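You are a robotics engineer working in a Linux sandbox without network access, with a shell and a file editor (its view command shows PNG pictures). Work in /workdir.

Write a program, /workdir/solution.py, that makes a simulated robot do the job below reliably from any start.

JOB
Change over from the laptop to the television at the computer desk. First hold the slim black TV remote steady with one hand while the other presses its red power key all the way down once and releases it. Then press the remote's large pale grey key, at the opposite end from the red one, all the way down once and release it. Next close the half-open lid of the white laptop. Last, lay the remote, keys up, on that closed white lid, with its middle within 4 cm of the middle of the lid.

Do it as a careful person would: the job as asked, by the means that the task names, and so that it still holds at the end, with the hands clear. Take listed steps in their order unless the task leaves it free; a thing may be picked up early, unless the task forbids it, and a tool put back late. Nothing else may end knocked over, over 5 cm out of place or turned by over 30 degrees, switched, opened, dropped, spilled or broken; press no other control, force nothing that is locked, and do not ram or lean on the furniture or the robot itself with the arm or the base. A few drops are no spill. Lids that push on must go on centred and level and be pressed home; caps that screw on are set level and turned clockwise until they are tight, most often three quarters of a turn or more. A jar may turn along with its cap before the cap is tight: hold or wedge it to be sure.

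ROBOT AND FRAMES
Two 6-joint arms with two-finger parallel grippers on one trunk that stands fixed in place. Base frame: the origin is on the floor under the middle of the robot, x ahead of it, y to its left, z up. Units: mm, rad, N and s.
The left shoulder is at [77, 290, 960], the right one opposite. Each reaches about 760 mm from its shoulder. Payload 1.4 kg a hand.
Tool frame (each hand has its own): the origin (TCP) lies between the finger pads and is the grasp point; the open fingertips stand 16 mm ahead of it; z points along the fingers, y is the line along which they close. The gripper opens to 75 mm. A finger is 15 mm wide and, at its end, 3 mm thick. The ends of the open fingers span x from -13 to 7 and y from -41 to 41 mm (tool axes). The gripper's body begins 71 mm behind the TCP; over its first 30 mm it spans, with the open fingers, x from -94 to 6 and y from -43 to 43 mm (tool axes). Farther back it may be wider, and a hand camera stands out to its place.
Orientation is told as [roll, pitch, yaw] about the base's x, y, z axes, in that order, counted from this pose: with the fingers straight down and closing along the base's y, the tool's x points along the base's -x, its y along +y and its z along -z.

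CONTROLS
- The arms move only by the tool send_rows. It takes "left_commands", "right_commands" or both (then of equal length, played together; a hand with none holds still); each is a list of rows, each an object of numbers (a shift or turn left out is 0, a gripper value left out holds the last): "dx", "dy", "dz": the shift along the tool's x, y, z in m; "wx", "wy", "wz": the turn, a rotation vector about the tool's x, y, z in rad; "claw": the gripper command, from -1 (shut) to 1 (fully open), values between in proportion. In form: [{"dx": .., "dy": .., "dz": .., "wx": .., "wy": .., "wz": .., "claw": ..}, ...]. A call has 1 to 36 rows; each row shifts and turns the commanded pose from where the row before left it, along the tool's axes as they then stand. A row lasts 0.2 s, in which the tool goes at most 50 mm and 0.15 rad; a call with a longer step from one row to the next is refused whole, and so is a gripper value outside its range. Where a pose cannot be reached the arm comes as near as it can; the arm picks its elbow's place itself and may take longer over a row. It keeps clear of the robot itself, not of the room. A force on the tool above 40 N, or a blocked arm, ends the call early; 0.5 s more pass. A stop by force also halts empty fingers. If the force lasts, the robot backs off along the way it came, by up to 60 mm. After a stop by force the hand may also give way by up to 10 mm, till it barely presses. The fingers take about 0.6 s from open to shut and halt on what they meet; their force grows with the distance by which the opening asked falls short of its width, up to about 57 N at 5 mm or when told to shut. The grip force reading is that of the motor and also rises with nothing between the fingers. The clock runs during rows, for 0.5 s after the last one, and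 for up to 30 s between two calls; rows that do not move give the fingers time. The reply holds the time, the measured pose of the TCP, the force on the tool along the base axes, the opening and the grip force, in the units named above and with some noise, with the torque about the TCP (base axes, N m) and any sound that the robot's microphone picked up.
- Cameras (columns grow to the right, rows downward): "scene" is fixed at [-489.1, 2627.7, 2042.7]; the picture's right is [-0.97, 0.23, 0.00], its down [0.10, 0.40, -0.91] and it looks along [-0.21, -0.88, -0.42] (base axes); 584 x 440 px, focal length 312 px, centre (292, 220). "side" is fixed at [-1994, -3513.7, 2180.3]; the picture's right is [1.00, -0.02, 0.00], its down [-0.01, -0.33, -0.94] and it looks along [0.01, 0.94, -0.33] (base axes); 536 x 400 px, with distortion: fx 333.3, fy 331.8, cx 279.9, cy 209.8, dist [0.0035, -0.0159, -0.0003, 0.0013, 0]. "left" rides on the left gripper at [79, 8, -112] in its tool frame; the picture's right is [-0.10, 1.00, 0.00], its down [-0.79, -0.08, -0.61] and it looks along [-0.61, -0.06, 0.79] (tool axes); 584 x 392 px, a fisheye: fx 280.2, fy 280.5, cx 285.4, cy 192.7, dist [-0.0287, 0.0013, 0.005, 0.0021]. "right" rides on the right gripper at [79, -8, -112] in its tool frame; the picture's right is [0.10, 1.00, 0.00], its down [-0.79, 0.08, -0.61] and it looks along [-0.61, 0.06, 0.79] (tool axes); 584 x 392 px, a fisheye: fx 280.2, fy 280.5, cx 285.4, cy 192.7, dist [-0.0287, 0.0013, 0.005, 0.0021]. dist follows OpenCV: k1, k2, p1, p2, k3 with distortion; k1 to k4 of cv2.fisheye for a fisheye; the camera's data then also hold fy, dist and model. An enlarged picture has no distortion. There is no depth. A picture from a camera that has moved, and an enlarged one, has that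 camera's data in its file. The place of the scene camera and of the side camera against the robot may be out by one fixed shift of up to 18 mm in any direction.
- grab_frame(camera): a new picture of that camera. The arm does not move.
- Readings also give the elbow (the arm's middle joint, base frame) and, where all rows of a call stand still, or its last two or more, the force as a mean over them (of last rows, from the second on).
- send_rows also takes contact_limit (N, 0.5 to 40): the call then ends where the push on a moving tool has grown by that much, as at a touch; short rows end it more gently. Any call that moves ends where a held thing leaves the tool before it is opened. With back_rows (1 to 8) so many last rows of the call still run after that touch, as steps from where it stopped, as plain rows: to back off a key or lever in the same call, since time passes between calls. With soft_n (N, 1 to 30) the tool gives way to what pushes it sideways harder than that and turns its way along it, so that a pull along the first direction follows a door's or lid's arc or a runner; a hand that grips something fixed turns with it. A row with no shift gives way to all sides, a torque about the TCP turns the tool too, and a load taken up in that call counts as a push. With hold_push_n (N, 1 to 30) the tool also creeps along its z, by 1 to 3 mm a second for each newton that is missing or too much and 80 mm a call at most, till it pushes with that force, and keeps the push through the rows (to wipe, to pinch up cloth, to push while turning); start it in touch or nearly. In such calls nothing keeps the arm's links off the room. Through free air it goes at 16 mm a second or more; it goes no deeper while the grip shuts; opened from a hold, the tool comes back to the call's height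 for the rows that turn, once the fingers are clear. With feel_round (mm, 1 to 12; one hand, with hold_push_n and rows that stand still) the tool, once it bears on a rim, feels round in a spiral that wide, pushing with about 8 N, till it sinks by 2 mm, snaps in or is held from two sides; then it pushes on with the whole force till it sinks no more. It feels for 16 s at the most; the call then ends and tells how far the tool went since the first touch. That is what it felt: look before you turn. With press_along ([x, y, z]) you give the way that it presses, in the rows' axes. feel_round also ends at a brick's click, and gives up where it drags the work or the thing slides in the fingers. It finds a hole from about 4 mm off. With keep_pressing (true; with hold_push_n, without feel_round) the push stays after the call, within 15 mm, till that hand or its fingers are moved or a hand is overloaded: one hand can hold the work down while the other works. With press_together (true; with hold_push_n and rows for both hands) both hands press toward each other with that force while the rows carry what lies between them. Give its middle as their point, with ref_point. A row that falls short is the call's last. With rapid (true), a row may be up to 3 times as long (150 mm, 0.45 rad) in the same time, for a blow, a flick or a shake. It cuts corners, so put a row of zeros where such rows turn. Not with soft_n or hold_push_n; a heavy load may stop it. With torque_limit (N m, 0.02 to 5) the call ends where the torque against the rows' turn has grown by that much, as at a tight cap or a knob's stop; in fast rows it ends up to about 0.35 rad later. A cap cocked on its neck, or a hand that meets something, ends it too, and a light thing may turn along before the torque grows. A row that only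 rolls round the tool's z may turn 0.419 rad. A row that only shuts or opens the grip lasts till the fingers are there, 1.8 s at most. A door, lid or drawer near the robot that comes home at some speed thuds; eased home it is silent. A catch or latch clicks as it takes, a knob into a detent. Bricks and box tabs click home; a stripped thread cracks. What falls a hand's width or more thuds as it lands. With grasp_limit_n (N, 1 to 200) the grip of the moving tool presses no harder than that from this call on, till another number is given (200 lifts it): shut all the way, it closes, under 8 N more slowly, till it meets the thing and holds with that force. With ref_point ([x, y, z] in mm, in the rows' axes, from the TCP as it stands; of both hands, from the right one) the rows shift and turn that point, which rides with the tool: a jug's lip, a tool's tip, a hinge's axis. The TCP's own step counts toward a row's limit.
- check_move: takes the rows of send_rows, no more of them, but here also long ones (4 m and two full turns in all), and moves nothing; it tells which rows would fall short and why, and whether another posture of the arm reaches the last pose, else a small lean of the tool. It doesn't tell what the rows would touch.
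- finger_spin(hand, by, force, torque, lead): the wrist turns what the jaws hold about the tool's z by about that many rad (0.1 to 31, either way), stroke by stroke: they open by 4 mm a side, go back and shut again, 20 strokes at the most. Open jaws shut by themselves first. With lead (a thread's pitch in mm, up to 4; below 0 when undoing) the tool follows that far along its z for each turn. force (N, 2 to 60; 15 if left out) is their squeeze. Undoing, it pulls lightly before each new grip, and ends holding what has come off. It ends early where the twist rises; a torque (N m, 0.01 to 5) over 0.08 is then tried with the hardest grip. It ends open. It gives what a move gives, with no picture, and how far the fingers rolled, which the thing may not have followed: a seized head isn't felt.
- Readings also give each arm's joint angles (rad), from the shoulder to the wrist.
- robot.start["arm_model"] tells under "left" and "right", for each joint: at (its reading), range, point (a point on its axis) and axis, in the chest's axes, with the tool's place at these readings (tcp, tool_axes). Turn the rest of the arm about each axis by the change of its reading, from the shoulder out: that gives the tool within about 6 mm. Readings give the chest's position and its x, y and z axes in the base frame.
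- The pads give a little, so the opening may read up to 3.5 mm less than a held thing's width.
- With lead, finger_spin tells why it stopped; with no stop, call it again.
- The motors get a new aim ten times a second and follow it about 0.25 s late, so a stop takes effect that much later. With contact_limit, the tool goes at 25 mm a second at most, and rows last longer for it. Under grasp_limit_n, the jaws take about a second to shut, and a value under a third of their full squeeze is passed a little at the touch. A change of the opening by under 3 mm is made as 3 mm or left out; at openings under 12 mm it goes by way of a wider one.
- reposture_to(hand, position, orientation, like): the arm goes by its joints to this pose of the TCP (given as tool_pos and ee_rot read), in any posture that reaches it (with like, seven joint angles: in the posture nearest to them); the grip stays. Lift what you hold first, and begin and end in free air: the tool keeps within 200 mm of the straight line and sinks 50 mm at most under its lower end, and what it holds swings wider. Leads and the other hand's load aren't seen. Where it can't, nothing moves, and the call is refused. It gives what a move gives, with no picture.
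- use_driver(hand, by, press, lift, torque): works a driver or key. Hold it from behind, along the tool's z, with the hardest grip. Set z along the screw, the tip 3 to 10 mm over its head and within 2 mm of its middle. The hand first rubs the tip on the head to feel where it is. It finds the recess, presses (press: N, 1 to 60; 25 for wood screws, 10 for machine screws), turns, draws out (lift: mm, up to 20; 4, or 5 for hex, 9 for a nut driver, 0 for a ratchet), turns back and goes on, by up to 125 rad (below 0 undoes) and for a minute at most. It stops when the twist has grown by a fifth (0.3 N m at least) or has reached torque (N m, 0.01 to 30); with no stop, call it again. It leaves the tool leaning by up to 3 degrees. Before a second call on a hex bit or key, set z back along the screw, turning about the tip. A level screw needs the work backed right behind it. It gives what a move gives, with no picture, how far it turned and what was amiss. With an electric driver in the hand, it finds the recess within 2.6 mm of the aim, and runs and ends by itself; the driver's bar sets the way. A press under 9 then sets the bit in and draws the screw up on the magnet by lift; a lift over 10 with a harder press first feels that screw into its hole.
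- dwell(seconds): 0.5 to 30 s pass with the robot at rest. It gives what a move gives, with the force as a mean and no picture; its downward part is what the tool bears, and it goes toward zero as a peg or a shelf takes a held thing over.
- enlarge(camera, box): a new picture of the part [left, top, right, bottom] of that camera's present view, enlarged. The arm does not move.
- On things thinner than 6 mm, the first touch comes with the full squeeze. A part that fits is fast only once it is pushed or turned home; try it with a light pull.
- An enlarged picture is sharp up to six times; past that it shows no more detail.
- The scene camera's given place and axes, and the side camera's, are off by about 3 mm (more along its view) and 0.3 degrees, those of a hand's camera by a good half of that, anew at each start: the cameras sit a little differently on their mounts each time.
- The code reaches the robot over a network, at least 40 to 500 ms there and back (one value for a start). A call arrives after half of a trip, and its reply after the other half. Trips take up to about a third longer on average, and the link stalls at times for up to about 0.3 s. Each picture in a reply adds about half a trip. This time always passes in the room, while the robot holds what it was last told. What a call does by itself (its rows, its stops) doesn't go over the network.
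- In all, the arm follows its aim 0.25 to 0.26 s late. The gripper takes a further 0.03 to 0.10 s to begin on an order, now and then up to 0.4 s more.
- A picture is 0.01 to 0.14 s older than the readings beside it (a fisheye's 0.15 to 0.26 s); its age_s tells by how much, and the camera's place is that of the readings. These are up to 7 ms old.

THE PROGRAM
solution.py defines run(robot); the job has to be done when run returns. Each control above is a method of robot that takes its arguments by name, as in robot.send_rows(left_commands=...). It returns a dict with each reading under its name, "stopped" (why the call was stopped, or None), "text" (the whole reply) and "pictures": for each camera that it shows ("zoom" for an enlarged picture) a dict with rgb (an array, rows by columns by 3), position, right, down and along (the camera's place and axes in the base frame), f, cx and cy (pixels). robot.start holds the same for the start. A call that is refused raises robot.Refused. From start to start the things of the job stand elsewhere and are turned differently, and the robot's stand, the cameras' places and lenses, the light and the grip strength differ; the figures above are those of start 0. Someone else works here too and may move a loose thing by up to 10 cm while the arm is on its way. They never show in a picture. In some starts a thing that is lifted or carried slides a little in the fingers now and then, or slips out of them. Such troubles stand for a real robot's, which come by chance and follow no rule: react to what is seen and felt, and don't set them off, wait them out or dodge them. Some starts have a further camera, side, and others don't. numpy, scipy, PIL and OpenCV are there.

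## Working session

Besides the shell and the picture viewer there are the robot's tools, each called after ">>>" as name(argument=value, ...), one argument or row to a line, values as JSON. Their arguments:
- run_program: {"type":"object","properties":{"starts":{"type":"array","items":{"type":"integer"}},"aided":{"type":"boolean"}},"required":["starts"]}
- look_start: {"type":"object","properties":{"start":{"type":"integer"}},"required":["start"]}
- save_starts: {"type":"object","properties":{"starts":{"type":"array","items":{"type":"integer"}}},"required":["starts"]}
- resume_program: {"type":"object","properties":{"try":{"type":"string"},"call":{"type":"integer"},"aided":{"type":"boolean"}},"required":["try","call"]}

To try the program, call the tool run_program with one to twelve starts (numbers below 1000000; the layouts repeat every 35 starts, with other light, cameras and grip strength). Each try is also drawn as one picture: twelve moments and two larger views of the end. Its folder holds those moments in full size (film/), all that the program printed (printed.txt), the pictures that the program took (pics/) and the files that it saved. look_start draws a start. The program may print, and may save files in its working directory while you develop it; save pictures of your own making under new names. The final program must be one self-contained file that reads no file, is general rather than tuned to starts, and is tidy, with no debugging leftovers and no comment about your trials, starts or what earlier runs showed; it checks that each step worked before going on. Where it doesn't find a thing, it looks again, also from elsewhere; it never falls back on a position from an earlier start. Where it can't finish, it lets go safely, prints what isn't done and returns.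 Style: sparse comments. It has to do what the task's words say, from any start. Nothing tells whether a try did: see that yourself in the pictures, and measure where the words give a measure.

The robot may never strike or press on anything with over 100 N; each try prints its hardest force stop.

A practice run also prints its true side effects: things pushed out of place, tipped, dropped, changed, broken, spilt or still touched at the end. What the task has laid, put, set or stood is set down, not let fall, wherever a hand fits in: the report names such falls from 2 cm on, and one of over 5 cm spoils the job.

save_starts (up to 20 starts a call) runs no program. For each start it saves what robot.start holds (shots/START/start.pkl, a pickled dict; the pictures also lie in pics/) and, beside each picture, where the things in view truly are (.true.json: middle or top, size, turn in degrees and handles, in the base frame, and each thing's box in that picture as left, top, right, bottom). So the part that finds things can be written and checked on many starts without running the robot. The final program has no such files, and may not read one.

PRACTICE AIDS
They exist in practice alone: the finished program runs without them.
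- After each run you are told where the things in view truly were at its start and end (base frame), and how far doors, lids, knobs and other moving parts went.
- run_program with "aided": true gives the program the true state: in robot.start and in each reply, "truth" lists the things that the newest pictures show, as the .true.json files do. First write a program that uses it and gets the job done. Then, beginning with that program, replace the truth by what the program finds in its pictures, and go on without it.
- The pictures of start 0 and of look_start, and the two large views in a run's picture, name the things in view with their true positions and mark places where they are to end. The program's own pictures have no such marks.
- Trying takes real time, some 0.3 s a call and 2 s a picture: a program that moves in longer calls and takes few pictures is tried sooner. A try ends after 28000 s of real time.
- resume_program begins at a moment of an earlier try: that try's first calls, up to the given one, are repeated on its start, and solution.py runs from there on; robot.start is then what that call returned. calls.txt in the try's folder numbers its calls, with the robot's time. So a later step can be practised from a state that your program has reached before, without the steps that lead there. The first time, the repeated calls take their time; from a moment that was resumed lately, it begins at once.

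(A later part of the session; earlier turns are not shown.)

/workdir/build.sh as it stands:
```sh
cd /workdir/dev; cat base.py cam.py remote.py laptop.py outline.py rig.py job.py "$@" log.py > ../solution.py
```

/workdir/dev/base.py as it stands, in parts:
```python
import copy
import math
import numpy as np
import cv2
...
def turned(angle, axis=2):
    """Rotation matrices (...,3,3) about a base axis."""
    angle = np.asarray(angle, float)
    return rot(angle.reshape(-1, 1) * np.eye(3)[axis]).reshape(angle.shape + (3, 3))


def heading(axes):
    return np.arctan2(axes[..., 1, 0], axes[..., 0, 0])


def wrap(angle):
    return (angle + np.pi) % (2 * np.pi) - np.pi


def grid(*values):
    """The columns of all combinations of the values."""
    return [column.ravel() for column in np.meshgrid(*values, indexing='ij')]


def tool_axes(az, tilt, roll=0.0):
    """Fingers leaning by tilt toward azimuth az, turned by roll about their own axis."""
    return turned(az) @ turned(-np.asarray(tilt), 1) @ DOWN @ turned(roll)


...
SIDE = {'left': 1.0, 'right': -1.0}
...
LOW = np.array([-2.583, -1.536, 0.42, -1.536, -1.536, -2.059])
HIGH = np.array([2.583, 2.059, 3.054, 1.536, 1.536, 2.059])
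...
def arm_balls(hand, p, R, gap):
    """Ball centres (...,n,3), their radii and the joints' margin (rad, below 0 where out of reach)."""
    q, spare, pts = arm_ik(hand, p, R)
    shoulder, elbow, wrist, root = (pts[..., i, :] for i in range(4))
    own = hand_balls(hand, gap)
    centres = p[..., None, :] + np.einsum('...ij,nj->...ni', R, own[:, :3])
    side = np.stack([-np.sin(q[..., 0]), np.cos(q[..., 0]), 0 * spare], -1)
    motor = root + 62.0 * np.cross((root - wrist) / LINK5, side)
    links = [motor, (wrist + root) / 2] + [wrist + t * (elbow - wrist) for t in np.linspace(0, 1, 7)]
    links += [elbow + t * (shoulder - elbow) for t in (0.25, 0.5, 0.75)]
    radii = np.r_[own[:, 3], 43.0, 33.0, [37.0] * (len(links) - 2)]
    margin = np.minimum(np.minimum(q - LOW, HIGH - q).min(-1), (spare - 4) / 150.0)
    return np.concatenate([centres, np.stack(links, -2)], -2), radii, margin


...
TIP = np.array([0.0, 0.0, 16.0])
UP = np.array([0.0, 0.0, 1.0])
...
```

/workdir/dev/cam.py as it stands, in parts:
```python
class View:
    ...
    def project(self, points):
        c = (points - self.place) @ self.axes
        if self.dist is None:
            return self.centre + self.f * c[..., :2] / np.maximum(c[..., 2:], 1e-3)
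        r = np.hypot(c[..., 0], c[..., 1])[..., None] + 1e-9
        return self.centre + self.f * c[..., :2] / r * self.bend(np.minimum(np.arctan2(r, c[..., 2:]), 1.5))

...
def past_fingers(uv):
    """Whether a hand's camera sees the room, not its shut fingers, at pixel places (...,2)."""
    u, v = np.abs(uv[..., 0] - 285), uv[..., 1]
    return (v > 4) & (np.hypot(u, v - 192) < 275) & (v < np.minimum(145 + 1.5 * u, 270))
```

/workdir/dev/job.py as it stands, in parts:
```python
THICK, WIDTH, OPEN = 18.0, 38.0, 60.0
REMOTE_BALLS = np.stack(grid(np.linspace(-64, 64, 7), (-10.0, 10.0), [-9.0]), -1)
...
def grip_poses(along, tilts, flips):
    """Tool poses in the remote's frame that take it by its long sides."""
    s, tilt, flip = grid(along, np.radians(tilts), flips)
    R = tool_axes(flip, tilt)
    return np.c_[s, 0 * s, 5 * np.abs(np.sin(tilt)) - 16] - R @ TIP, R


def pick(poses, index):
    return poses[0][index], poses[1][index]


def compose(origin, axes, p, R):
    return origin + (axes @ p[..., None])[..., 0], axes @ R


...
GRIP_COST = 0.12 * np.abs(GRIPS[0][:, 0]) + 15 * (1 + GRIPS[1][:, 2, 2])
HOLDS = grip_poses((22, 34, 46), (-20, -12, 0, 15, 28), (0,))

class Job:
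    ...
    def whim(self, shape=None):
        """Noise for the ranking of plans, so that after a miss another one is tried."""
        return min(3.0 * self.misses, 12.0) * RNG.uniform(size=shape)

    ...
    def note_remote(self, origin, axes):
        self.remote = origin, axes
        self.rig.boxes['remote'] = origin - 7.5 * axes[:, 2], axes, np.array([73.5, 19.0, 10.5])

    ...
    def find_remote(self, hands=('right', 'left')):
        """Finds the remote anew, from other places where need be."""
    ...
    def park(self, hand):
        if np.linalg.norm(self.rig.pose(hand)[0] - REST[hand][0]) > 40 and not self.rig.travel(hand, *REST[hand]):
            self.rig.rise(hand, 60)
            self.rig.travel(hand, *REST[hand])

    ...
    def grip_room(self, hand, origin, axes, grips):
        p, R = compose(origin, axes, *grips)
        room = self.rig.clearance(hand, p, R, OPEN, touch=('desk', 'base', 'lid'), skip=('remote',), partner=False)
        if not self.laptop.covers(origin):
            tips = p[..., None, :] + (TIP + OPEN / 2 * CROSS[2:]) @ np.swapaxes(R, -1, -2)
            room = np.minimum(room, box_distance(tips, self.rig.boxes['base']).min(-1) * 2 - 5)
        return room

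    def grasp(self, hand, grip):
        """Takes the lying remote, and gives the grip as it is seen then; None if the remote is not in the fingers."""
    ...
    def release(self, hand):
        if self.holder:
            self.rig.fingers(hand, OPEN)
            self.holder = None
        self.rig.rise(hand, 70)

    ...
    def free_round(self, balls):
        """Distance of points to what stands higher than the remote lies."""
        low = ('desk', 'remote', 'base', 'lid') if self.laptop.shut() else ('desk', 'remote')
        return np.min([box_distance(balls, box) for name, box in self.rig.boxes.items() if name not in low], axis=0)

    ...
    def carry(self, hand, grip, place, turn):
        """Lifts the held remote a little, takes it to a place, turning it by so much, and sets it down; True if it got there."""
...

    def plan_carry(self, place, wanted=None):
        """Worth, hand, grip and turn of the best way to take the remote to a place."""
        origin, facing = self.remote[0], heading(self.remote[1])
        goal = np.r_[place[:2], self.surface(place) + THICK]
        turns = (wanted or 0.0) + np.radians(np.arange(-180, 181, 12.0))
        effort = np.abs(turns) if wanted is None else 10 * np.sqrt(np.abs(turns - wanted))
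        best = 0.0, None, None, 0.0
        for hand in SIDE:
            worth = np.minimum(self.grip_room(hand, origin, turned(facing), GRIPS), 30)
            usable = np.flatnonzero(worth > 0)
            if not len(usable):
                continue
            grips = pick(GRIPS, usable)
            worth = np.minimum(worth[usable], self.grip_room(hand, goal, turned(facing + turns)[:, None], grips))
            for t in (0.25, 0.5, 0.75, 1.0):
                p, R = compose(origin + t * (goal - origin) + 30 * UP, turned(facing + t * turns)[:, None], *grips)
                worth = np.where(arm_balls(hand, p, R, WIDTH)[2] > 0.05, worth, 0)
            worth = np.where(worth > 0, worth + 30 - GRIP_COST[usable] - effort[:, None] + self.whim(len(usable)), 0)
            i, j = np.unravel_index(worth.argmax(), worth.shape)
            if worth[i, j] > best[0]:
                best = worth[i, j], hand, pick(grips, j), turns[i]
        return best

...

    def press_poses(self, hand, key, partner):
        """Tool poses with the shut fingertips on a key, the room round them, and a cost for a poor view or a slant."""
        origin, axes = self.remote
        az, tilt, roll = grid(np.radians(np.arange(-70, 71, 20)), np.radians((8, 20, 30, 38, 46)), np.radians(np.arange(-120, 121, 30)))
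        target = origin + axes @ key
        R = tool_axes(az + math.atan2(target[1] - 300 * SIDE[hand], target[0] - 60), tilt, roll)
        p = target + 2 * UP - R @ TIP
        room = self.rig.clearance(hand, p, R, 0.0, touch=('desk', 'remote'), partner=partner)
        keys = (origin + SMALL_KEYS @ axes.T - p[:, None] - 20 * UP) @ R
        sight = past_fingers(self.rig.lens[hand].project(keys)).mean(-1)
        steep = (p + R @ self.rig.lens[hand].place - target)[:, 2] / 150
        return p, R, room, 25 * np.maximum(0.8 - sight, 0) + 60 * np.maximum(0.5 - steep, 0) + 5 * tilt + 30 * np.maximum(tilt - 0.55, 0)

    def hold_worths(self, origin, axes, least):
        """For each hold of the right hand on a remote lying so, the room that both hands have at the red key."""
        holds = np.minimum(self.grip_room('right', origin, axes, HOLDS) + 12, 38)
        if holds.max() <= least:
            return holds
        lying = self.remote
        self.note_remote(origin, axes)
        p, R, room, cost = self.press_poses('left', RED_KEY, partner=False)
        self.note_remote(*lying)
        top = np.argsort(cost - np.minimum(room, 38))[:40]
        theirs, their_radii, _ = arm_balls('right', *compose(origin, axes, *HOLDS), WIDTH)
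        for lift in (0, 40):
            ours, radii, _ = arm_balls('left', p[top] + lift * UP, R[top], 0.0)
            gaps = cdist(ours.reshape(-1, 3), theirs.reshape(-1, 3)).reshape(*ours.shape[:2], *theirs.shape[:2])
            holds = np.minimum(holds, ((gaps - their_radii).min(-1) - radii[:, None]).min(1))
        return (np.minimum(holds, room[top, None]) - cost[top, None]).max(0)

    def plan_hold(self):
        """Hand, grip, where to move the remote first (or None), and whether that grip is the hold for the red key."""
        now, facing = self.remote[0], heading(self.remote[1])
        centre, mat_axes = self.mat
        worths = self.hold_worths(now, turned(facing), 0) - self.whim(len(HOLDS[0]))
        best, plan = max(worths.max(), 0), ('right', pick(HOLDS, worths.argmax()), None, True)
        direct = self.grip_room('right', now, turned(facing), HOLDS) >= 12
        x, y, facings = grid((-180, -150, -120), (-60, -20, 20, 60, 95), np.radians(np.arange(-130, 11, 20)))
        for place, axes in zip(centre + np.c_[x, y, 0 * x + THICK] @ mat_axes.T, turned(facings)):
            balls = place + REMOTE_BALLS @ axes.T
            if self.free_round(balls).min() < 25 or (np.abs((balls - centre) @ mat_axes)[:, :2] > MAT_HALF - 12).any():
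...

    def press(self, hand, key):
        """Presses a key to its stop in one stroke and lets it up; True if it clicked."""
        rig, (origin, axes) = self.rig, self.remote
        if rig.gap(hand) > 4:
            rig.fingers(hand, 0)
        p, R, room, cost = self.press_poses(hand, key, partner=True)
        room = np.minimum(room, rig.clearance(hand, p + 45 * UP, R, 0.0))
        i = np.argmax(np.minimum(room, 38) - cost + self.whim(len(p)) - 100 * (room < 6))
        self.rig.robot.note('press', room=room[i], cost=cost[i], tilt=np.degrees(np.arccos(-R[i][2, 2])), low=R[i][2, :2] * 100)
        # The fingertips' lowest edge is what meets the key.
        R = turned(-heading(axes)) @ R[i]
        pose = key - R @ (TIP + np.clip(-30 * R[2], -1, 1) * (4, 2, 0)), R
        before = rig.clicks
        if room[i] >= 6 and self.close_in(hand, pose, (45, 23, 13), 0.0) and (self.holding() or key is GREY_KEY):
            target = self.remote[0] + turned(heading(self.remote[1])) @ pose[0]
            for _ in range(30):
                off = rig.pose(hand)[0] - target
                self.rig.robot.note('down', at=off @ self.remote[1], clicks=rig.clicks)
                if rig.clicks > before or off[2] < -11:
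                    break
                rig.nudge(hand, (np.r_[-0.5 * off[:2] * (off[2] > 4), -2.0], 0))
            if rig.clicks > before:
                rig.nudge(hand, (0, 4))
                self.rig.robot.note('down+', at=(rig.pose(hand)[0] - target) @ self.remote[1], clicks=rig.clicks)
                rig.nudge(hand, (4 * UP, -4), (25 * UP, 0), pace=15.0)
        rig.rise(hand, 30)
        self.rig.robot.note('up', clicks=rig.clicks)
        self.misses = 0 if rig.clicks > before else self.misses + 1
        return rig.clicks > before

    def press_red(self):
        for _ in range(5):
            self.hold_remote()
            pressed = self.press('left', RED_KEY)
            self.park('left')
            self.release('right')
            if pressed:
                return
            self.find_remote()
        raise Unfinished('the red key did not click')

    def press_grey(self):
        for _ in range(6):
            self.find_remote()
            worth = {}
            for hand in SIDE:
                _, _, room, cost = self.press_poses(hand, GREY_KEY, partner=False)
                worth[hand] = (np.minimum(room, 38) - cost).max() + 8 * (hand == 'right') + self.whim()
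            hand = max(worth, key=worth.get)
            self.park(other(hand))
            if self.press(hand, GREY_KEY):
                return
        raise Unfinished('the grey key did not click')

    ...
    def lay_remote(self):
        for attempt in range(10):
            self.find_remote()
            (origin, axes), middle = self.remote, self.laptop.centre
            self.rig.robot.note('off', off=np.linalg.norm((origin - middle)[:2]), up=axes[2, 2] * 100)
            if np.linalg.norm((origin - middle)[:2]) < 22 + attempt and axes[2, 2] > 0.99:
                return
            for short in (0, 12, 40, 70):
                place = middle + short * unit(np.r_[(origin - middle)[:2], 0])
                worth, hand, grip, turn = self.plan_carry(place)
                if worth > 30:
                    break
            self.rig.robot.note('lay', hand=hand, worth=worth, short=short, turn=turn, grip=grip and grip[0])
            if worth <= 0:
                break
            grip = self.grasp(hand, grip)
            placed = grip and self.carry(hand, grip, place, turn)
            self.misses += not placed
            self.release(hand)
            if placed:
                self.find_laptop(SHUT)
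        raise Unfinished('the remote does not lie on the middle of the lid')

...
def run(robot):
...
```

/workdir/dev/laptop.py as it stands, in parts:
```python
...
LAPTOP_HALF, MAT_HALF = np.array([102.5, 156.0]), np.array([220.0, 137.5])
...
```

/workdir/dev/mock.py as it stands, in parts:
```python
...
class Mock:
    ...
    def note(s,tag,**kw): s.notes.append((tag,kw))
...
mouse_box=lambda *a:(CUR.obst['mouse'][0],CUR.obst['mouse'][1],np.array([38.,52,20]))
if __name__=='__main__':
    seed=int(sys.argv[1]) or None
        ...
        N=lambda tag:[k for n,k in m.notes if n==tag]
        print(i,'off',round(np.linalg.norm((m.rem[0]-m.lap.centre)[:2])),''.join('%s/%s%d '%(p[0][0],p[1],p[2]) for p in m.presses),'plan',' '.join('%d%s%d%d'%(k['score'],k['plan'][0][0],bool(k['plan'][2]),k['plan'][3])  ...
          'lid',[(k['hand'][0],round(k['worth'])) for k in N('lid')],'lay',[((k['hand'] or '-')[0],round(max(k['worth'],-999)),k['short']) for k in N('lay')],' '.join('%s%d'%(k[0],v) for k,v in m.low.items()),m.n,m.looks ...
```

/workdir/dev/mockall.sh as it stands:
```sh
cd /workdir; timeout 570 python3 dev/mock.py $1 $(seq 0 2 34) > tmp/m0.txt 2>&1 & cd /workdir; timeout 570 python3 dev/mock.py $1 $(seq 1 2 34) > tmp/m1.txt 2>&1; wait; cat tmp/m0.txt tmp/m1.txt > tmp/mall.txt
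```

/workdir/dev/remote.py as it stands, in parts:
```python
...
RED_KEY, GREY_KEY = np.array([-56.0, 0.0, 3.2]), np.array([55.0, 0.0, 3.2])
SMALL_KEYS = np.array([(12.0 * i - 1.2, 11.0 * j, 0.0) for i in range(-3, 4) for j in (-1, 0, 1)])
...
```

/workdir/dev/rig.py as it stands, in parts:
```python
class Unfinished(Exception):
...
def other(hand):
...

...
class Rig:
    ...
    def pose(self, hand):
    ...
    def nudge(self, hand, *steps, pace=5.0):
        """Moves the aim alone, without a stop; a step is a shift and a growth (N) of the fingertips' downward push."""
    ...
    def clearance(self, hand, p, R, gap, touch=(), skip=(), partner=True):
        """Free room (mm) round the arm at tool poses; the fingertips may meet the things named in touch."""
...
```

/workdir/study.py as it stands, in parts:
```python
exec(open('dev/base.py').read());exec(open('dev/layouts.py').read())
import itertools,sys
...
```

```bash
cd /workdir && cp dev/job.py dev_old/job_ctx5a.py && python3 - <<'E'
s=open('dev/job.py').read()
def rep(a,b):
    global s
    assert s.count(a)==1,a
    s=s.replace(a,b)
rep("HOLDS = grip_poses((22, 34, 46), (-20, -12, 0, 15, 28), (0,))","HOLDS = grip_poses((22, 34, 46), (-20, -12, 0, 15, 28, 40), (0, np.pi))")
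a=s.index("    def press_poses(");b=s.index("    def press(self")
s=s[:a]+'''    def press_poses(self, hand, key, partner):
        """Tool poses with the shut fingertips on a key, the room round them, and their cost."""
        origin, axes = self.remote
        az, tilt, roll = grid(np.radians(np.arange(-70, 71, 20)), np.radians((8, 18, 28, 38)), np.radians(np.arange(-120, 121, 30)))
        target = origin + axes @ key
        out = target[:2] - (60, 300 * SIDE[hand])
        R = tool_axes(az + math.atan2(out[1], out[0]), tilt, roll)
        p = target + 2 * UP - R @ TIP
        room = self.rig.clearance(hand, p, R, 0.0, touch=('desk', 'remote'), partner=partner)
        keys = (origin + SMALL_KEYS @ axes.T - p[:, None] - 20 * UP) @ R
        sight = past_fingers(self.rig.lens[hand].project(keys)).mean(-1)
        steep = (p + R @ self.rig.lens[hand].place - target)[:, 2] / 150
        # A slanting finger slides on the key, and a stretched arm moves in jerks that make it bounce.
        shaky = 35 * tilt ** 2 + 0.07 * max(np.linalg.norm(out) - 400, 0)
        return p, R, room, 25 * np.maximum(0.8 - sight, 0) + 60 * np.maximum(0.5 - steep, 0) + shaky

    def hold_worths(self, holder, origin, axes, least):
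        """For each hold on a remote lying so, how well the other hand gets at the red key; 0 where it cannot."""
        holds = np.minimum(self.grip_room(holder, origin, axes, HOLDS) + 12, 36)
        usable = np.flatnonzero(holds > max(least - 35, 10))
        worths = np.zeros(len(holds))
        if len(usable):
            lying = self.remote
            self.note_remote(origin, axes)
            p, R, room, cost = self.press_poses(other(holder), RED_KEY, partner=False)
            self.note_remote(*lying)
            top = np.argsort(cost - np.minimum(room, 36))[:60]
            room = np.minimum(holds[usable], room[top, None])
            theirs, their_radii, _ = arm_balls(holder, *compose(origin, axes, *pick(HOLDS, usable)), WIDTH)
            for lift in (0, 40):
                ours, radii, _ = arm_balls(other(holder), p[top] + lift * UP, R[top], 0.0)
                gaps = cdist(ours.reshape(-1, 3), theirs.reshape(-1, 3)).reshape(*ours.shape[:2], *theirs.shape[:2])
                room = np.minimum(room, ((gaps - their_radii).min(-1) - radii[:, None]).min(1))
            worths[usable] = np.where(room > 10, room + 35 - cost[top, None], 0).max(0)
        return worths

    def spots_on_mat(self):
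        """Free places at the front of the mat, with the remote's axes there."""
        centre, mat_axes = self.mat
        x, y, facings = grid((-180, -150, -120), (-60, -20, 20, 60, 95), np.radians(np.arange(-170, 180, 20)))
        for place, axes in zip(centre + np.c_[x, y, 0 * x + THICK] @ mat_axes.T, turned(facings)):
            balls = place + REMOTE_BALLS @ axes.T
            if self.free_round(balls).min() >= 25 and (np.abs((balls - centre) @ mat_axes)[:, :2] < MAT_HALF - 12).all():
                yield place, axes

    def plan_hold(self):
        """Hand, grip, where to move the remote first (or None), and whether that grip is the hold for the red key."""
        now, facing = self.remote[0], heading(self.remote[1])
        best, plan, direct = 0, None, {}
        for holder in SIDE:
            direct[holder] = self.grip_room(holder, now, turned(facing), HOLDS) >= 12
            worths = self.hold_worths(holder, now, turned(facing), best) - self.whim(len(HOLDS[0]))
            if worths.max() > best:
                best, plan = worths.max(), (holder, pick(HOLDS, worths.argmax()), None, True)
        for (place, axes), holder in itertools.product(self.spots_on_mat(), SIDE):
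            turn = wrap(heading(axes) - facing)
            effort = 4 + 0.015 * np.linalg.norm(place - now) + 1.5 * abs(turn)
            worths = self.hold_worths(holder, place, axes, best + effort) - effort - 3 * ~direct[holder] - self.whim(len(HOLDS[0]))
            worth, hold = worths.max(), worths.argmax()
            if worth <= best:
                continue
            if direct[holder][hold]:
                best, plan = worth, (holder, pick(HOLDS, hold), (place, turn), True)
                continue
            ease, hand, grip, reached = self.plan_carry(place, turn)
            worth -= 0.3 * max(40 - ease, 0) + 8 * (abs(reached - turn) > 0.1)
            if ease > 0 and worth > best:
                best, plan = worth, (hand, grip, (place, reached), False)
        if not plan:
            raise Unfinished('there is no room for both hands at the remote')
        self.rig.robot.note('plan', score=best, plan=plan)
        return plan

    def hold_remote(self):
        """Gets the remote into one hand, lying where the other can get at the red key; gives the holding hand."""
        for _ in range(10):
            hand, grip, shift, keep = self.plan_hold()
            grip = self.grasp(hand, grip)
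            placed = grip and (not shift or self.carry(hand, grip, *shift))
            if placed and keep:
                return hand
            self.misses += not placed
            self.release(hand)
            self.find_remote((hand, other(hand)))
        raise Unfinished('the remote could not be taken hold of')

'''+s[b:]
rep("""            self.hold_remote()
            pressed = self.press('left', RED_KEY)
            self.park('left')
            self.release('right')
""","""            holder = self.hold_remote()
            pressed = self.press(other(holder), RED_KEY)
            self.park(other(holder))
            self.release(holder)
""")
rep("i = np.argmax(np.minimum(room, 38) - cost + self.whim(len(p)) - 100 * (room < 6))","i = np.argmax(np.minimum(room, 30) - cost + self.whim(len(p)) - 100 * (room < 6))")
rep("low=R[i][2, :2] * 100)","reach=np.linalg.norm(p[i][:2] - (60, 300 * SIDE[hand])))")
rep("(np.minimum(room, 38) - cost).max() + 8 * (hand == 'right') + self.whim()","(np.minimum(room, 30) - cost).max() + self.whim()")
rep("* (4, 2, 0)), R","* (5, 0.5, 0)), R")
open('dev/job.py','w').write(s)
s=open('dev/base.py').read().replace("import copy\n","import copy\nimport itertools\n");open('dev/base.py','w').write(s)
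s=open('dev/mock.py').read().replace("['%d@%d'%(k['room'],round(k['tilt'])) for k in N('press')]","*['%d@%d/%d'%(k['room'],round(k['tilt']),k['reach']) for k in N('press')]");open('dev/mock.py','w').write(s)
E
time bash dev/mockall.sh 0; cut -c1-200 tmp/mall.txt
```

```text
0 off 3 r/r1 g/r0  plan 55r10 67l01 pr 37@8/429 41@8/405 lid [('l', 33)] lay [('r', 57, 0)] m53 b93 a35 j4 w100 l18 r86 99 34 9s
2 off 3 r/r1 g/r0  plan 57r10 70l01 pr 31@8/392 39@8/429 lid [('l', 28)] lay [('r', 54, 0)] m55 b43 a33 j7 w129 l17 r25 96 33 10s
4 off 3 r/r1 g/r0  plan 59r10 70l01 pr 31@8/391 44@8/431 lid [('l', 32)] lay [('l', 56, 0)] m53 b112 a33 j4 w119 l16 r46 96 33 10s
6 off 3 r/r1 g/r0  plan 46r10 59r10 66l01 pr 37@8/447 47@8/386 lid [('l', 31)] lay [('r', 56, 0)] m37 b45 a35 j4 w90 l28 r40 111 40 18s
8 off 1 r/r1 g/l0  plan 58r10 70l01 pr 33@8/264 46@8/392 lid [('l', 33)] lay [('l', 60, 0)] m37 b54 a31 j7 w23 l19 r43 99 35 11s
10 off 3 r/r1 g/r0  plan 58r10 67l01 pr 31@8/441 43@8/480 lid [('l', 32)] lay [('l', 52, 0)] m71 b123 a33 j10 w117 l15 r100 97 32 9s
Not done: press the red key, press the grey key, close the lid, lay the remote on the lid (the remote could not be taken hold of).
12 off 294  plan 32r10 35r10 35r10 35r10 35r10 35r10 35r10 35r10 35r10 35r10 pr lid [] lay [] m63 b119 a134 j3 w133 l93 r96 134 76 43s
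14 off 3 r/r1 g/r0  plan 60r10 70l01 pr 31@8/266 47@8/368 lid [('l', 29)] lay [('l', 55, 0)] m38 b61 a33 j8 w33 l23 r60 98 33 11s
16 off 3 r/r1 g/r0  plan 60r10 70l01 pr 37@8/229 47@8/330 lid [('l', 30)] lay [('r', 56, 0)] m37 b57 a37 j9 w25 l24 r56 99 34 12s
18 off 3 r/r1 g/r0  plan 44r10 55l11 pr 43@18/498 42@8/447 lid [('l', 31)] lay [('r', 55, 0)] m45 b82 a44 j3 w114 l9 r52 104 36 14s
20 off 3 r/r1 g/r0  plan 61r10 70l01 pr 32@8/254 47@8/360 lid [('l', 29)] lay [('r', 56, 0)] m62 b64 a33 j7 w53 l19 r101 96 33 11s
22 off 1 r/r1 g/l0  plan 58r10 70l01 pr 33@8/264 47@8/393 lid [('l', 34)] lay [('l', 60, 0)] m32 b53 a31 j9 w21 l28 r40 100 35 12s
24 off 3 r/r1 g/r0  plan 60r10 70l01 pr 31@8/391 47@8/431 lid [('l', 33)] lay [('l', 56, 0)] m51 b89 a33 j4 w119 l16 r62 95 32 9s
26 off 1 r/r1 g/l0  plan 59r10 70l01 pr 32@8/261 47@8/394 lid [('l', 32)] lay [('l', 60, 0)] m35 b51 a31 j6 w22 l18 r49 101 36 10s
28 off 4 r/r1 g/r0  plan 59r10 70l01 pr 30@8/391 32@8/394 lid [('l', 33)] lay [('l', 56, 0)] m48 b49 a32 j11 w86 l17 r79 95 32 9s
30 off 3 r/r1 g/r0  plan 58r10 70l01 pr 37@8/378 47@8/397 lid [('l', 31)] lay [('r', 51, 0)] m58 b61 a37 j3 w115 l18 r74 99 33 9s
32 off 3 r/r1 g/r0  plan 59r10 70l01 pr 33@8/382 47@8/411 lid [('l', 33)] lay [('l', 55, 0)] m39 b70 a32 j5 w115 l19 r56 98 33 9s
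34 off 4 r/r1 g/r0  plan 58r10 70l01 pr 31@8/342 41@8/383 lid [('l', 31)] lay [('l', 56, 0)] m46 b60 a33 j8 w103 l27 r56 97 33 10s
1 off 2 r/r1 g/l0  plan 58r10 70l01 pr 31@8/281 47@8/384 lid [('l', 33)] lay [('l', 59, 0)] m26 b37 a29 j-111 w17 l16 r37 100 34 12s
3 off 3 r/r1 g/r0  plan 49r10 59l01 pr 37@18/506 36@8/462 lid [('l', 20)] lay [('r', 53, 0)] m44 b70 a42 j5 w87 l10 r73 99 33 15s
5 off 3 r/r1 g/r0  plan 56r10 67l01 pr 30@8/442 47@8/475 lid [('l', 31)] lay [('l', 49, 0)] m42 b70 a28 j4 w126 l16 r67 98 33 9s
7 off 2 r/r1 g/r0  plan 57r10 65l01 pr 35@8/431 47@8/460 lid [('l', 28)] lay [('l', 49, 0)] m57 b113 a37 j0 w126 l16 r44 98 33 9s
9 off 3 r/l1 g/r0  plan 45l10 54r01 pr 36@18/587 35@8/500 lid [('l', 31)] lay [('l', 40, 0)] m91 b159 a37 j3 w131 l18 r33 97 31 9s
11 off 3 r/r1 g/r0  plan 59r10 70l01 pr 32@8/383 42@8/410 lid [('l', 31)] lay [('r', 55, 0)] m51 b49 a30 j2 w119 l28 r78 97 32 9s
13 off 3 r/r1 g/r0  plan 57r10 69l01 pr 36@8/403 31@8/356 lid [('l', 31)] lay [('r', 55, 0)] m44 b42 a35 j4 w86 l27 r19 98 34 10s
15 off 3 r/r1 g/r0  plan 50r10 59l01 pr 37@18/506 38@8/462 lid [('l', 31)] lay [('r', 53, 0)] m45 b70 a42 j4 w122 l18 r74 99 33 15s
17 off 2 r/r1 g/r0  plan 58r10 65l01 pr 35@8/431 47@8/460 lid [('l', 31)] lay [('l', 49, 0)] m45 b106 a37 j0 w122 l24 r41 97 32 9s
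19 off 3 r/r1 g/r0  plan 60r10 70l01 pr 36@8/364 30@8/416 lid [('l', 33)] lay [('l', 58, 0)] m44 b68 a36 j10 w109 l19 r75 95 32 11s
21 off 3 r/r1 g/r0  plan 51r10 62l11 pr 37@8/450 47@8/399 lid [('l', 31)] lay [('r', 55, 0)] m34 b47 a37 j5 w93 l13 r49 104 36 13s
23 off 3 r/r1 g/r0  plan 58r10 70l01 pr 31@8/391 38@8/428 lid [('l', 28)] lay [('r', 54, 0)] m49 b55 a34 j6 w93 l16 r55 96 32 9s
25 off 3 r/r1 g/r0  plan 60r10 70l01 pr 33@8/382 47@8/411 lid [('l', 33)] lay [('l', 55, 0)] m44 b63 a31 j4 w115 l20 r71 97 32 9s
27 off 3 r/r1 g/r0  plan 60r10 70l01 pr 36@8/247 47@8/358 lid [('l', 29)] lay [('l', 56, 0)] m89 b66 a36 j3 w30 l21 r122 100 35 11s
29 off 3 r/r1 g/r0  plan 59r10 70l01 pr 31@8/342 31@8/383 lid [('l', 33)] lay [('l', 56, 0)] m88 b95 a33 j9 w69 l20 r126 97 32 10s
31 off 3 r/r1 g/r0  plan 57r10 67l01 pr 36@8/432 40@8/419 lid [('l', 32)] lay [('r', 53, 0)] m52 b88 a37 j7 w93 l17 r76 96 33 9s
33 off 3 r/r1 g/r0  plan 58r10 70l01 pr 35@8/400 36@8/353 lid [('l', 33)] lay [('l', 56, 0)] m37 b61 a35 j4 w85 l18 r22 96 33 9s
real	3m46.907s
user	6m40.099s
sys	0m2.085s
```

```bash
cd /workdir; cat > tmp/t.py <<'E'
import sys
src=open('/workdir/dev/mock.py').read();exec(src[:src.index("if __name__")])
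_c=Job.carry
def c(self,hand,grip,place,turn):
    o=self.remote;r=_c(self,hand,grip,place,turn);print('carry',hand,grip[0],o[0],round(np.degrees(heading(o[1]))),'->',place,round(np.degrees(turn)),r,self.remote[0]);return r
Job.carry=c
_p=Job.plan_hold;N=[0]
def ph(self):
    N[0]+=1
    if N[0]>3: raise Unfinished('x')
    return _p(self)
Job.plan_hold=ph
m=Mock(int(sys.argv[1]));run(m)
E
python3 tmp/t.py 12 & V=v python3 tmp/t.py 1; wait
```

```text
carry right [-8.9  0.   0.1] [ 341. -153.  760.] -10 -> [270.3 -88.7 760. ] 120 True [272.3 -84.7 760. ]
   joint -111 call 34 right [ 172.  -273.4 1173.5] [-51.6 -43.7  88.3 109.1  51.7 -73.2] ['press_red', 'press', 'close_in', 'travel', 'follow', 'send']
carry left [3.3 0.  0.7] [272.3 -84.7 760. ] 110 -> [497. 101. 740.] 0 True [498.7 100.2 775. ]
carry right [-8.9  0.   0.1] [ 620. -111.  760.] 26 -> [ 572.3 -160.2  760. ] 68 True [ 573.  -157.9  760. ]
carry right [-5.2 -0.1  1.1] [ 573.  -157.9  760. ] 94 -> [ 572.3 -160.2  760. ] 0 True [ 573.3 -158.9  760. ]
carry right [-5.3 -0.2  1.2] [ 573.3 -158.9  760. ] 94 -> [ 572.3 -160.2  760. ] 0 True [ 573.1 -158.5  760. ]
Not done: press the red key, press the grey key, close the lid, lay the remote on the lid (x).
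```

```bash
cd /workdir && python3 - <<'E'
s=open('dev/job.py').read()
def rep(a,b):
    global s
    assert s.count(a)==1,a
    s=s.replace(a,b)
rep("def hold_worths(self, holder, origin, axes, least):","def hold_worths(self, holder, origin, axes, least, need):")
rep("usable = np.flatnonzero(holds > max(least - 35, 10))","usable = np.flatnonzero(holds > max(least - 35, need))")
rep("np.where(room > 10, room + 35","np.where(room > need, room + 35")
rep("self.hold_worths(holder, now, turned(facing), best)","self.hold_worths(holder, now, turned(facing), best, 12)")
rep("""            worths = self.hold_worths(holder, place, axes, best + effort) - effort - 3 * ~direct[holder] - self.whim(len(HOLDS[0]))
            worth, hold = worths.max(), worths.argmax()
            if worth <= best:
""","""            worths = self.hold_worths(holder, place, axes, best + effort, 18) - effort - 3 * ~direct[holder] - self.whim(len(HOLDS[0]))
            worth, hold = worths.max(), worths.argmax()
            if worth <= best or effort < 4.5:
""")
rep("effort = 4 + 0.015 * np.linalg.norm(place - now) + 1.5 * abs(turn)\n","effort = 0.015 * np.linalg.norm(place - now) + 1.5 * abs(turn)\n            if effort < 0.5:\n                continue\n            effort += reluctance\n")
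rep("if worth <= best or effort < 4.5:","if worth <= best:")
rep("def plan_hold(self):","def plan_hold(self, reluctance):")
rep("""        for _ in range(10):
            hand, grip, shift, keep = self.plan_hold()
""","""        moves = 0
        for _ in range(10):
            hand, grip, shift, keep = self.plan_hold(4 + 4 * min(moves, 3))
""")
rep("""            self.misses += not placed
            self.release(hand)
            self.find_remote((hand, other(hand)))
""","""            moves, self.misses = moves + bool(placed), self.misses + (not placed)
            self.release(hand)
            self.find_remote((hand, other(hand)))
""")
open('dev/job.py','w').write(s)
s=open('dev/base.py').read()
rep("""    margin = np.minimum(np.minimum(q - LOW, HIGH - q).min(-1), (spare - 4) / 150.0)
""","""    off_axis = np.hypot(root[..., 0] - 60.0, root[..., 1] - 300.0 * SIDE[hand])
    margin = np.minimum(np.minimum(q - LOW, HIGH - q).min(-1), np.minimum(spare - 4, off_axis - 60) / 150.0)
""")
open('dev/base.py','w').write(s)
E
(python3 dev/mock.py 0 12 1 6 & python3 dev/mock.py 0 18 21 8 14; wait) | cut -c1-200; bash build.sh
```

```text
18 off 3 r/r1 g/r0  plan 44r10 55l01 pr 31@18/506 31@8/461 lid [('l', 31)] lay [('r', 55, 0)] m44 b70 a31 j3 w92 l15 r52 99 32 15s
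21 off 3 r/r1 g/r0  plan 51r10 62l01 pr 31@8/458 35@8/416 lid [('l', 31)] lay [('r', 55, 0)] m34 b47 a32 j5 w93 l13 r49 97 32 10s
8 off 1 r/r1 g/l0  plan 58r10 70l01 pr 33@8/264 46@8/392 lid [('l', 33)] lay [('l', 60, 0)] m37 b50 a31 j7 w23 l19 r45 100 36 10s
Not done: press the red key, press the grey key, close the lid, lay the remote on the lid (the remote could not be taken hold of).
12 off 294  plan 32r10 31r10 27r10 23r10 23r10 23r10 23r10 23r10 23r10 23r10 pr lid [] lay [] m63 b119 a134 j2 w133 l93 r96 134 76 42s
14 off 3 r/r1 g/r0  plan 60r10 70l01 pr 31@8/266 47@8/368 lid [('l', 29)] lay [('l', 55, 0)] m38 b59 a33 j8 w33 l23 r60 98 33 11s
1 off 2 r/r1 g/l0  plan 58r10 70l01 pr 31@8/280 47@8/384 lid [('l', 33)] lay [('l', 59, 0)] m26 b37 a29 j9 w17 l16 r37 99 35 11s
6 off 3 r/r1 g/r0  plan 46r10 55r10 66l01 pr 37@8/447 47@8/386 lid [('l', 31)] lay [('r', 56, 0)] m37 b45 a35 j4 w90 l28 r40 111 40 14s
```

```bash
cd /workdir && sed -i 's/def ph(self):/def ph(self,r):/; s/return _p(self)/return _p(self,r)/' tmp/t.py && cat >> tmp/t.py <<'E'
E
python3 - <<'E'
s=open('/workdir/tmp/t.py').read()
s=s.replace("m=Mock(","""_pc=Job.plan_carry
def pc(self,place,wanted=None):
    r=_pc(self,place,wanted)
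    if N[0]==2: print('  want',place,round(np.degrees(wanted+heading(self.remote[1]))),round(np.degrees(wanted)),'reached',round(np.degrees(r[3])),'ease',round(r[0]),[self.hold_worths(h,place,turned(wanted+heading(self.remote[1])),0,18).max().round() for h in SIDE])
    return r
Job.plan_carry=pc
m=Mock(""")
open('/workdir/tmp/t.py','w').write(s)
E
python3 tmp/t.py 12 | tail -22
```

```text
carry right [-8.9  0.   0.1] [ 620. -111.  760.] 26 -> [ 572.3 -160.2  760. ] 68 True [ 573.  -157.9  760. ]
  want [ 538.1 -238.5  760. ] 270 176 reached 20 ease 39 [np.float64(0.0), np.float64(36.0)]
  want [ 540.2 -198.6  760. ] 270 176 reached 20 ease 39 [np.float64(0.0), np.float64(38.0)]
  want [ 542.3 -158.6  760. ] 270 176 reached 8 ease 39 [np.float64(0.0), np.float64(44.0)]
  want [ 572.3 -160.2  760. ] 130 36 reached 0 ease 48 [np.float64(52.0), np.float64(0.0)]
carry right [-5.2 -0.1  1.1] [ 573.  -157.9  760. ] 94 -> [ 572.3 -160.2  760. ] 0 True [ 573.3 -158.9  760. ]
carry right [-5.3 -0.2  1.2] [ 573.3 -158.9  760. ] 94 -> [ 572.3 -160.2  760. ] 0 True [ 573.1 -158.5  760. ]
Not done: press the red key, press the grey key, close the lid, lay the remote on the lid (x).
```

```bash
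cd /workdir && python3 - <<'E'
s=open('dev/job.py').read()
def rep(a,b):
    global s
    assert s.count(a)==1,a
    s=s.replace(a,b)
rep("else 10 * np.sqrt(np.abs(turns - wanted))","else 20 * np.sqrt(np.abs(turns - wanted))")
rep("""            worth -= 0.3 * max(40 - ease, 0) + 8 * (abs(reached - turn) > 0.1)
            if ease > 0 and worth > best:
""","""            worth -= 0.2 * max(40 - ease, 0) + 8 * (abs(reached - turn) > 0.1)
            if ease > 0 and worth > best and abs(reached - turn) <= max(0.6 * abs(turn), 0.1):
""")
open('dev/job.py','w').write(s)
E
python3 tmp/t.py 12 | tail -12 & python3 dev/mock.py 0 12 6 9 | cut -c1-200; wait
```

```text
carry right [-8.9  0.   0.1] [ 620. -111.  760.] 26 -> [ 572.3 -160.2  760. ] 68 True [ 573.  -157.9  760. ]
  want [ 538.1 -238.5  760. ] 270 176 reached 20 ease 22 [np.float64(0.0), np.float64(36.0)]
  want [ 540.2 -198.6  760. ] 270 176 reached 20 ease 22 [np.float64(0.0), np.float64(38.0)]
  want [ 542.3 -158.6  760. ] 270 176 reached 8 ease 21 [np.float64(0.0), np.float64(44.0)]
  want [ 570.2 -200.1  760. ] 270 176 reached -4 ease 20 [np.float64(0.0), np.float64(36.0)]
  want [ 572.3 -160.2  760. ] 250 156 reached 0 ease 23 [np.float64(0.0), np.float64(20.0)]
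  want [ 572.3 -160.2  760. ] 270 176 reached -4 ease 20 [np.float64(0.0), np.float64(32.0)]
  want [ 572.3 -160.2  760. ] 130 36 reached 0 ease 40 [np.float64(52.0), np.float64(0.0)]
  want [ 574.3 -120.2  760. ] 130 36 reached -12 ease 37 [np.float64(42.0), np.float64(0.0)]
  want [ 604.3 -121.8  760. ] 150 56 reached -16 ease 33 [np.float64(35.0), np.float64(0.0)]
Not done: press the red key, press the grey key, close the lid, lay the remote on the lid (there is no room for both hands at the remote).
Not done: press the red key, press the grey key, close the lid, lay the remote on the lid (there is no room for both hands at the remote).
12 off 293  plan 32r10 pr lid [] lay [] m73 b119 a134 j4 w133 l93 r96 26 13 9s
6 off 3 r/r1 g/r0  plan 46r10 55r10 66l01 pr 37@8/447 47@8/386 lid [('l', 31)] lay [('r', 56, 0)] m37 b45 a35 j4 w90 l28 r40 111 40 16s
9 off 3 r/l1 g/r0  plan 45l10 54r01 pr 36@18/587 35@8/500 lid [('l', 31)] lay [('l', 40, 0)] m91 b159 a37 j3 w131 l18 r33 97 31 9s
```

```bash
cd /workdir && python3 - <<'E'
s=open('dev/job.py').read()
def rep(a,b):
    global s
    assert s.count(a)==1,a
    s=s.replace(a,b)
rep("""        turns = (wanted or 0.0) + np.radians(np.arange(-180, 181, 12.0))
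        effort = np.abs(turns) if wanted is None else 20 * np.sqrt(np.abs(turns - wanted))
""","""        turns = (wanted or 0.0) + np.radians(np.arange(-360, 361, 12.0))
        turns = turns[np.abs(turns) < 3.8]
        effort = np.abs(turns) + (0 if wanted is None else 20 * np.sqrt(np.abs(wrap(turns - wanted))))
""")
rep("""            worth -= 0.2 * max(40 - ease, 0) + 8 * (abs(reached - turn) > 0.1)
            if ease > 0 and worth > best and abs(reached - turn) <= max(0.6 * abs(turn), 0.1):
""","""            short = abs(wrap(reached - turn))
            worth -= 0.2 * max(40 - ease, 0) + 14 * (short > 0.1)
            if ease > 0 and worth > best and short <= max(0.6 * abs(turn), 0.1):
""")
rep("""            for _ in range(30):
                off = rig.pose(hand)[0] - target
""","""            slant = np.clip(3 * np.hypot(*R[:2, 2]) - 0.5, 0, 1)
            for _ in range(36):
                off = rig.pose(hand)[0] - target
""")
rep("""                if rig.clicks > before or off[2] < -11:
                    break
                rig.nudge(hand, (np.r_[-0.5 * off[:2] * (off[2] > 4), -2.0], 0))
""","""                if rig.clicks > before or off[2] < -13:
                    break
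                if off[2] > 5:
                    rig.nudge(hand, (np.r_[-0.5 * off[:2], -2.0], 0))
                else:
                    rig.nudge(hand, (np.r_[-0.3 * slant * off[:2], 0.7 * slant - 2], 0.11 * slant))
""")
rep("rig.nudge(hand, (0, 4))","rig.nudge(hand, *[(0, 0.5)] * 8, pace=15.0)")
open('dev/job.py','w').write(s)
E
python3 dev/mock.py 0 12 18 3 | cut -c1-200 & python3 dev/mock.py 0 6 9 21 | cut -c1-200; wait; bash build.sh
```

```text
6 off 3 r/r1 g/r0  plan 40r10 55r10 66l01 pr 37@8/447 47@8/386 lid [('l', 31)] lay [('r', 56, 0)] m37 b45 a35 j4 w90 l28 r40 111 40 17s
9 off 3 r/l1 g/r0  plan 45l10 54r01 pr 36@18/587 35@8/500 lid [('l', 31)] lay [('l', 40, 0)] m91 b159 a37 j3 w131 l18 r33 97 31 9s
21 off 3 r/r1 g/r0  plan 51r10 62l01 pr 31@8/458 35@8/416 lid [('l', 31)] lay [('r', 55, 0)] m34 b47 a32 j5 w93 l13 r49 96 32 10s
12 off 10 r/l1 g/r0  plan 26r10 27r10 26r10 19r10 37r01 pr 41@38/644 35@8/482 lid [('l', 29)] lay [('r', 49, 12)] m73 b119 a44 j2 w133 l26 r70 113 45 25s
18 off 3 r/r1 g/r0  plan 44r10 55l01 pr 31@18/506 31@8/461 lid [('l', 31)] lay [('r', 55, 0)] m45 b70 a31 j3 w122 l14 r52 99 32 14s
3 off 3 r/r1 g/r0  plan 49r10 59l01 pr 37@18/506 36@8/462 lid [('l', 20)] lay [('r', 53, 0)] m45 b70 a42 j5 w93 l10 r74 99 33 12s
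```

```bash
cd /workdir && python3 - <<'E'
s=open('dev/job.py').read()
def rep(a,b):
    global s
    assert s.count(a)==1,a
    s=s.replace(a,b)
rep('''    def plan_carry(self, place, wanted=None):
        """Worth, hand, grip and turn of the best way to take the remote to a place."""
        origin, facing = self.remote[0], heading(self.remote[1])
''','''    def plan_carry(self, origin, facing, place, wanted=None):
        """Worth, hand, grip and turn of the best way to take a remote lying so to a place."""
''')
rep("""            ease, hand, grip, reached = self.plan_carry(place, turn)
            short = abs(wrap(reached - turn))
            worth -= 0.2 * max(40 - ease, 0) + 14 * (short > 0.1)
            if ease > 0 and worth > best and short <= max(0.6 * abs(turn), 0.1):
""","""            ease, hand, grip, reached = self.plan_carry(now, facing, place, turn)
            rest = wrap(turn - reached)
            worth -= 0.2 * max(40 - ease, 0) + 10 * (abs(rest) > 0.1)
            if ease <= 0 or worth <= best:
                continue
            if abs(rest) <= 0.1 or abs(wrap(rest - self.plan_carry(place, facing + reached, place, rest)[3])) <= 0.1:
""")
rep("self.plan_carry(place)","self.plan_carry(origin, heading(axes), place)")
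open('dev/job.py','w').write(s)
E
python3 dev/mock.py 0 12 18 | cut -c1-200 & python3 dev/mock.py 0 6 9 | cut -c1-200; wait; bash build.sh
```

```text
6 off 3 r/r1 g/r0  plan 44r10 55r10 66l01 pr 37@8/447 47@8/386 lid [('l', 31)] lay [('r', 56, 0)] m37 b45 a35 j4 w90 l28 r40 111 40 16s
9 off 3 r/l1 g/r0  plan 45l10 54r01 pr 36@18/587 35@8/500 lid [('l', 31)] lay [('l', 40, 0)] m91 b159 a37 j3 w131 l18 r33 97 31 9s
12 off 10 r/l1 g/r0  plan 26r10 37r01 pr 41@38/644 35@8/482 lid [('l', 29)] lay [('r', 49, 12)] m67 b97 a44 j2 w131 l26 r49 95 33 11s
18 off 3 r/r1 g/r0  plan 44r10 55l01 pr 31@18/506 31@8/461 lid [('l', 31)] lay [('r', 55, 0)] m45 b70 a31 j3 w111 l14 r52 99 32 14s
```

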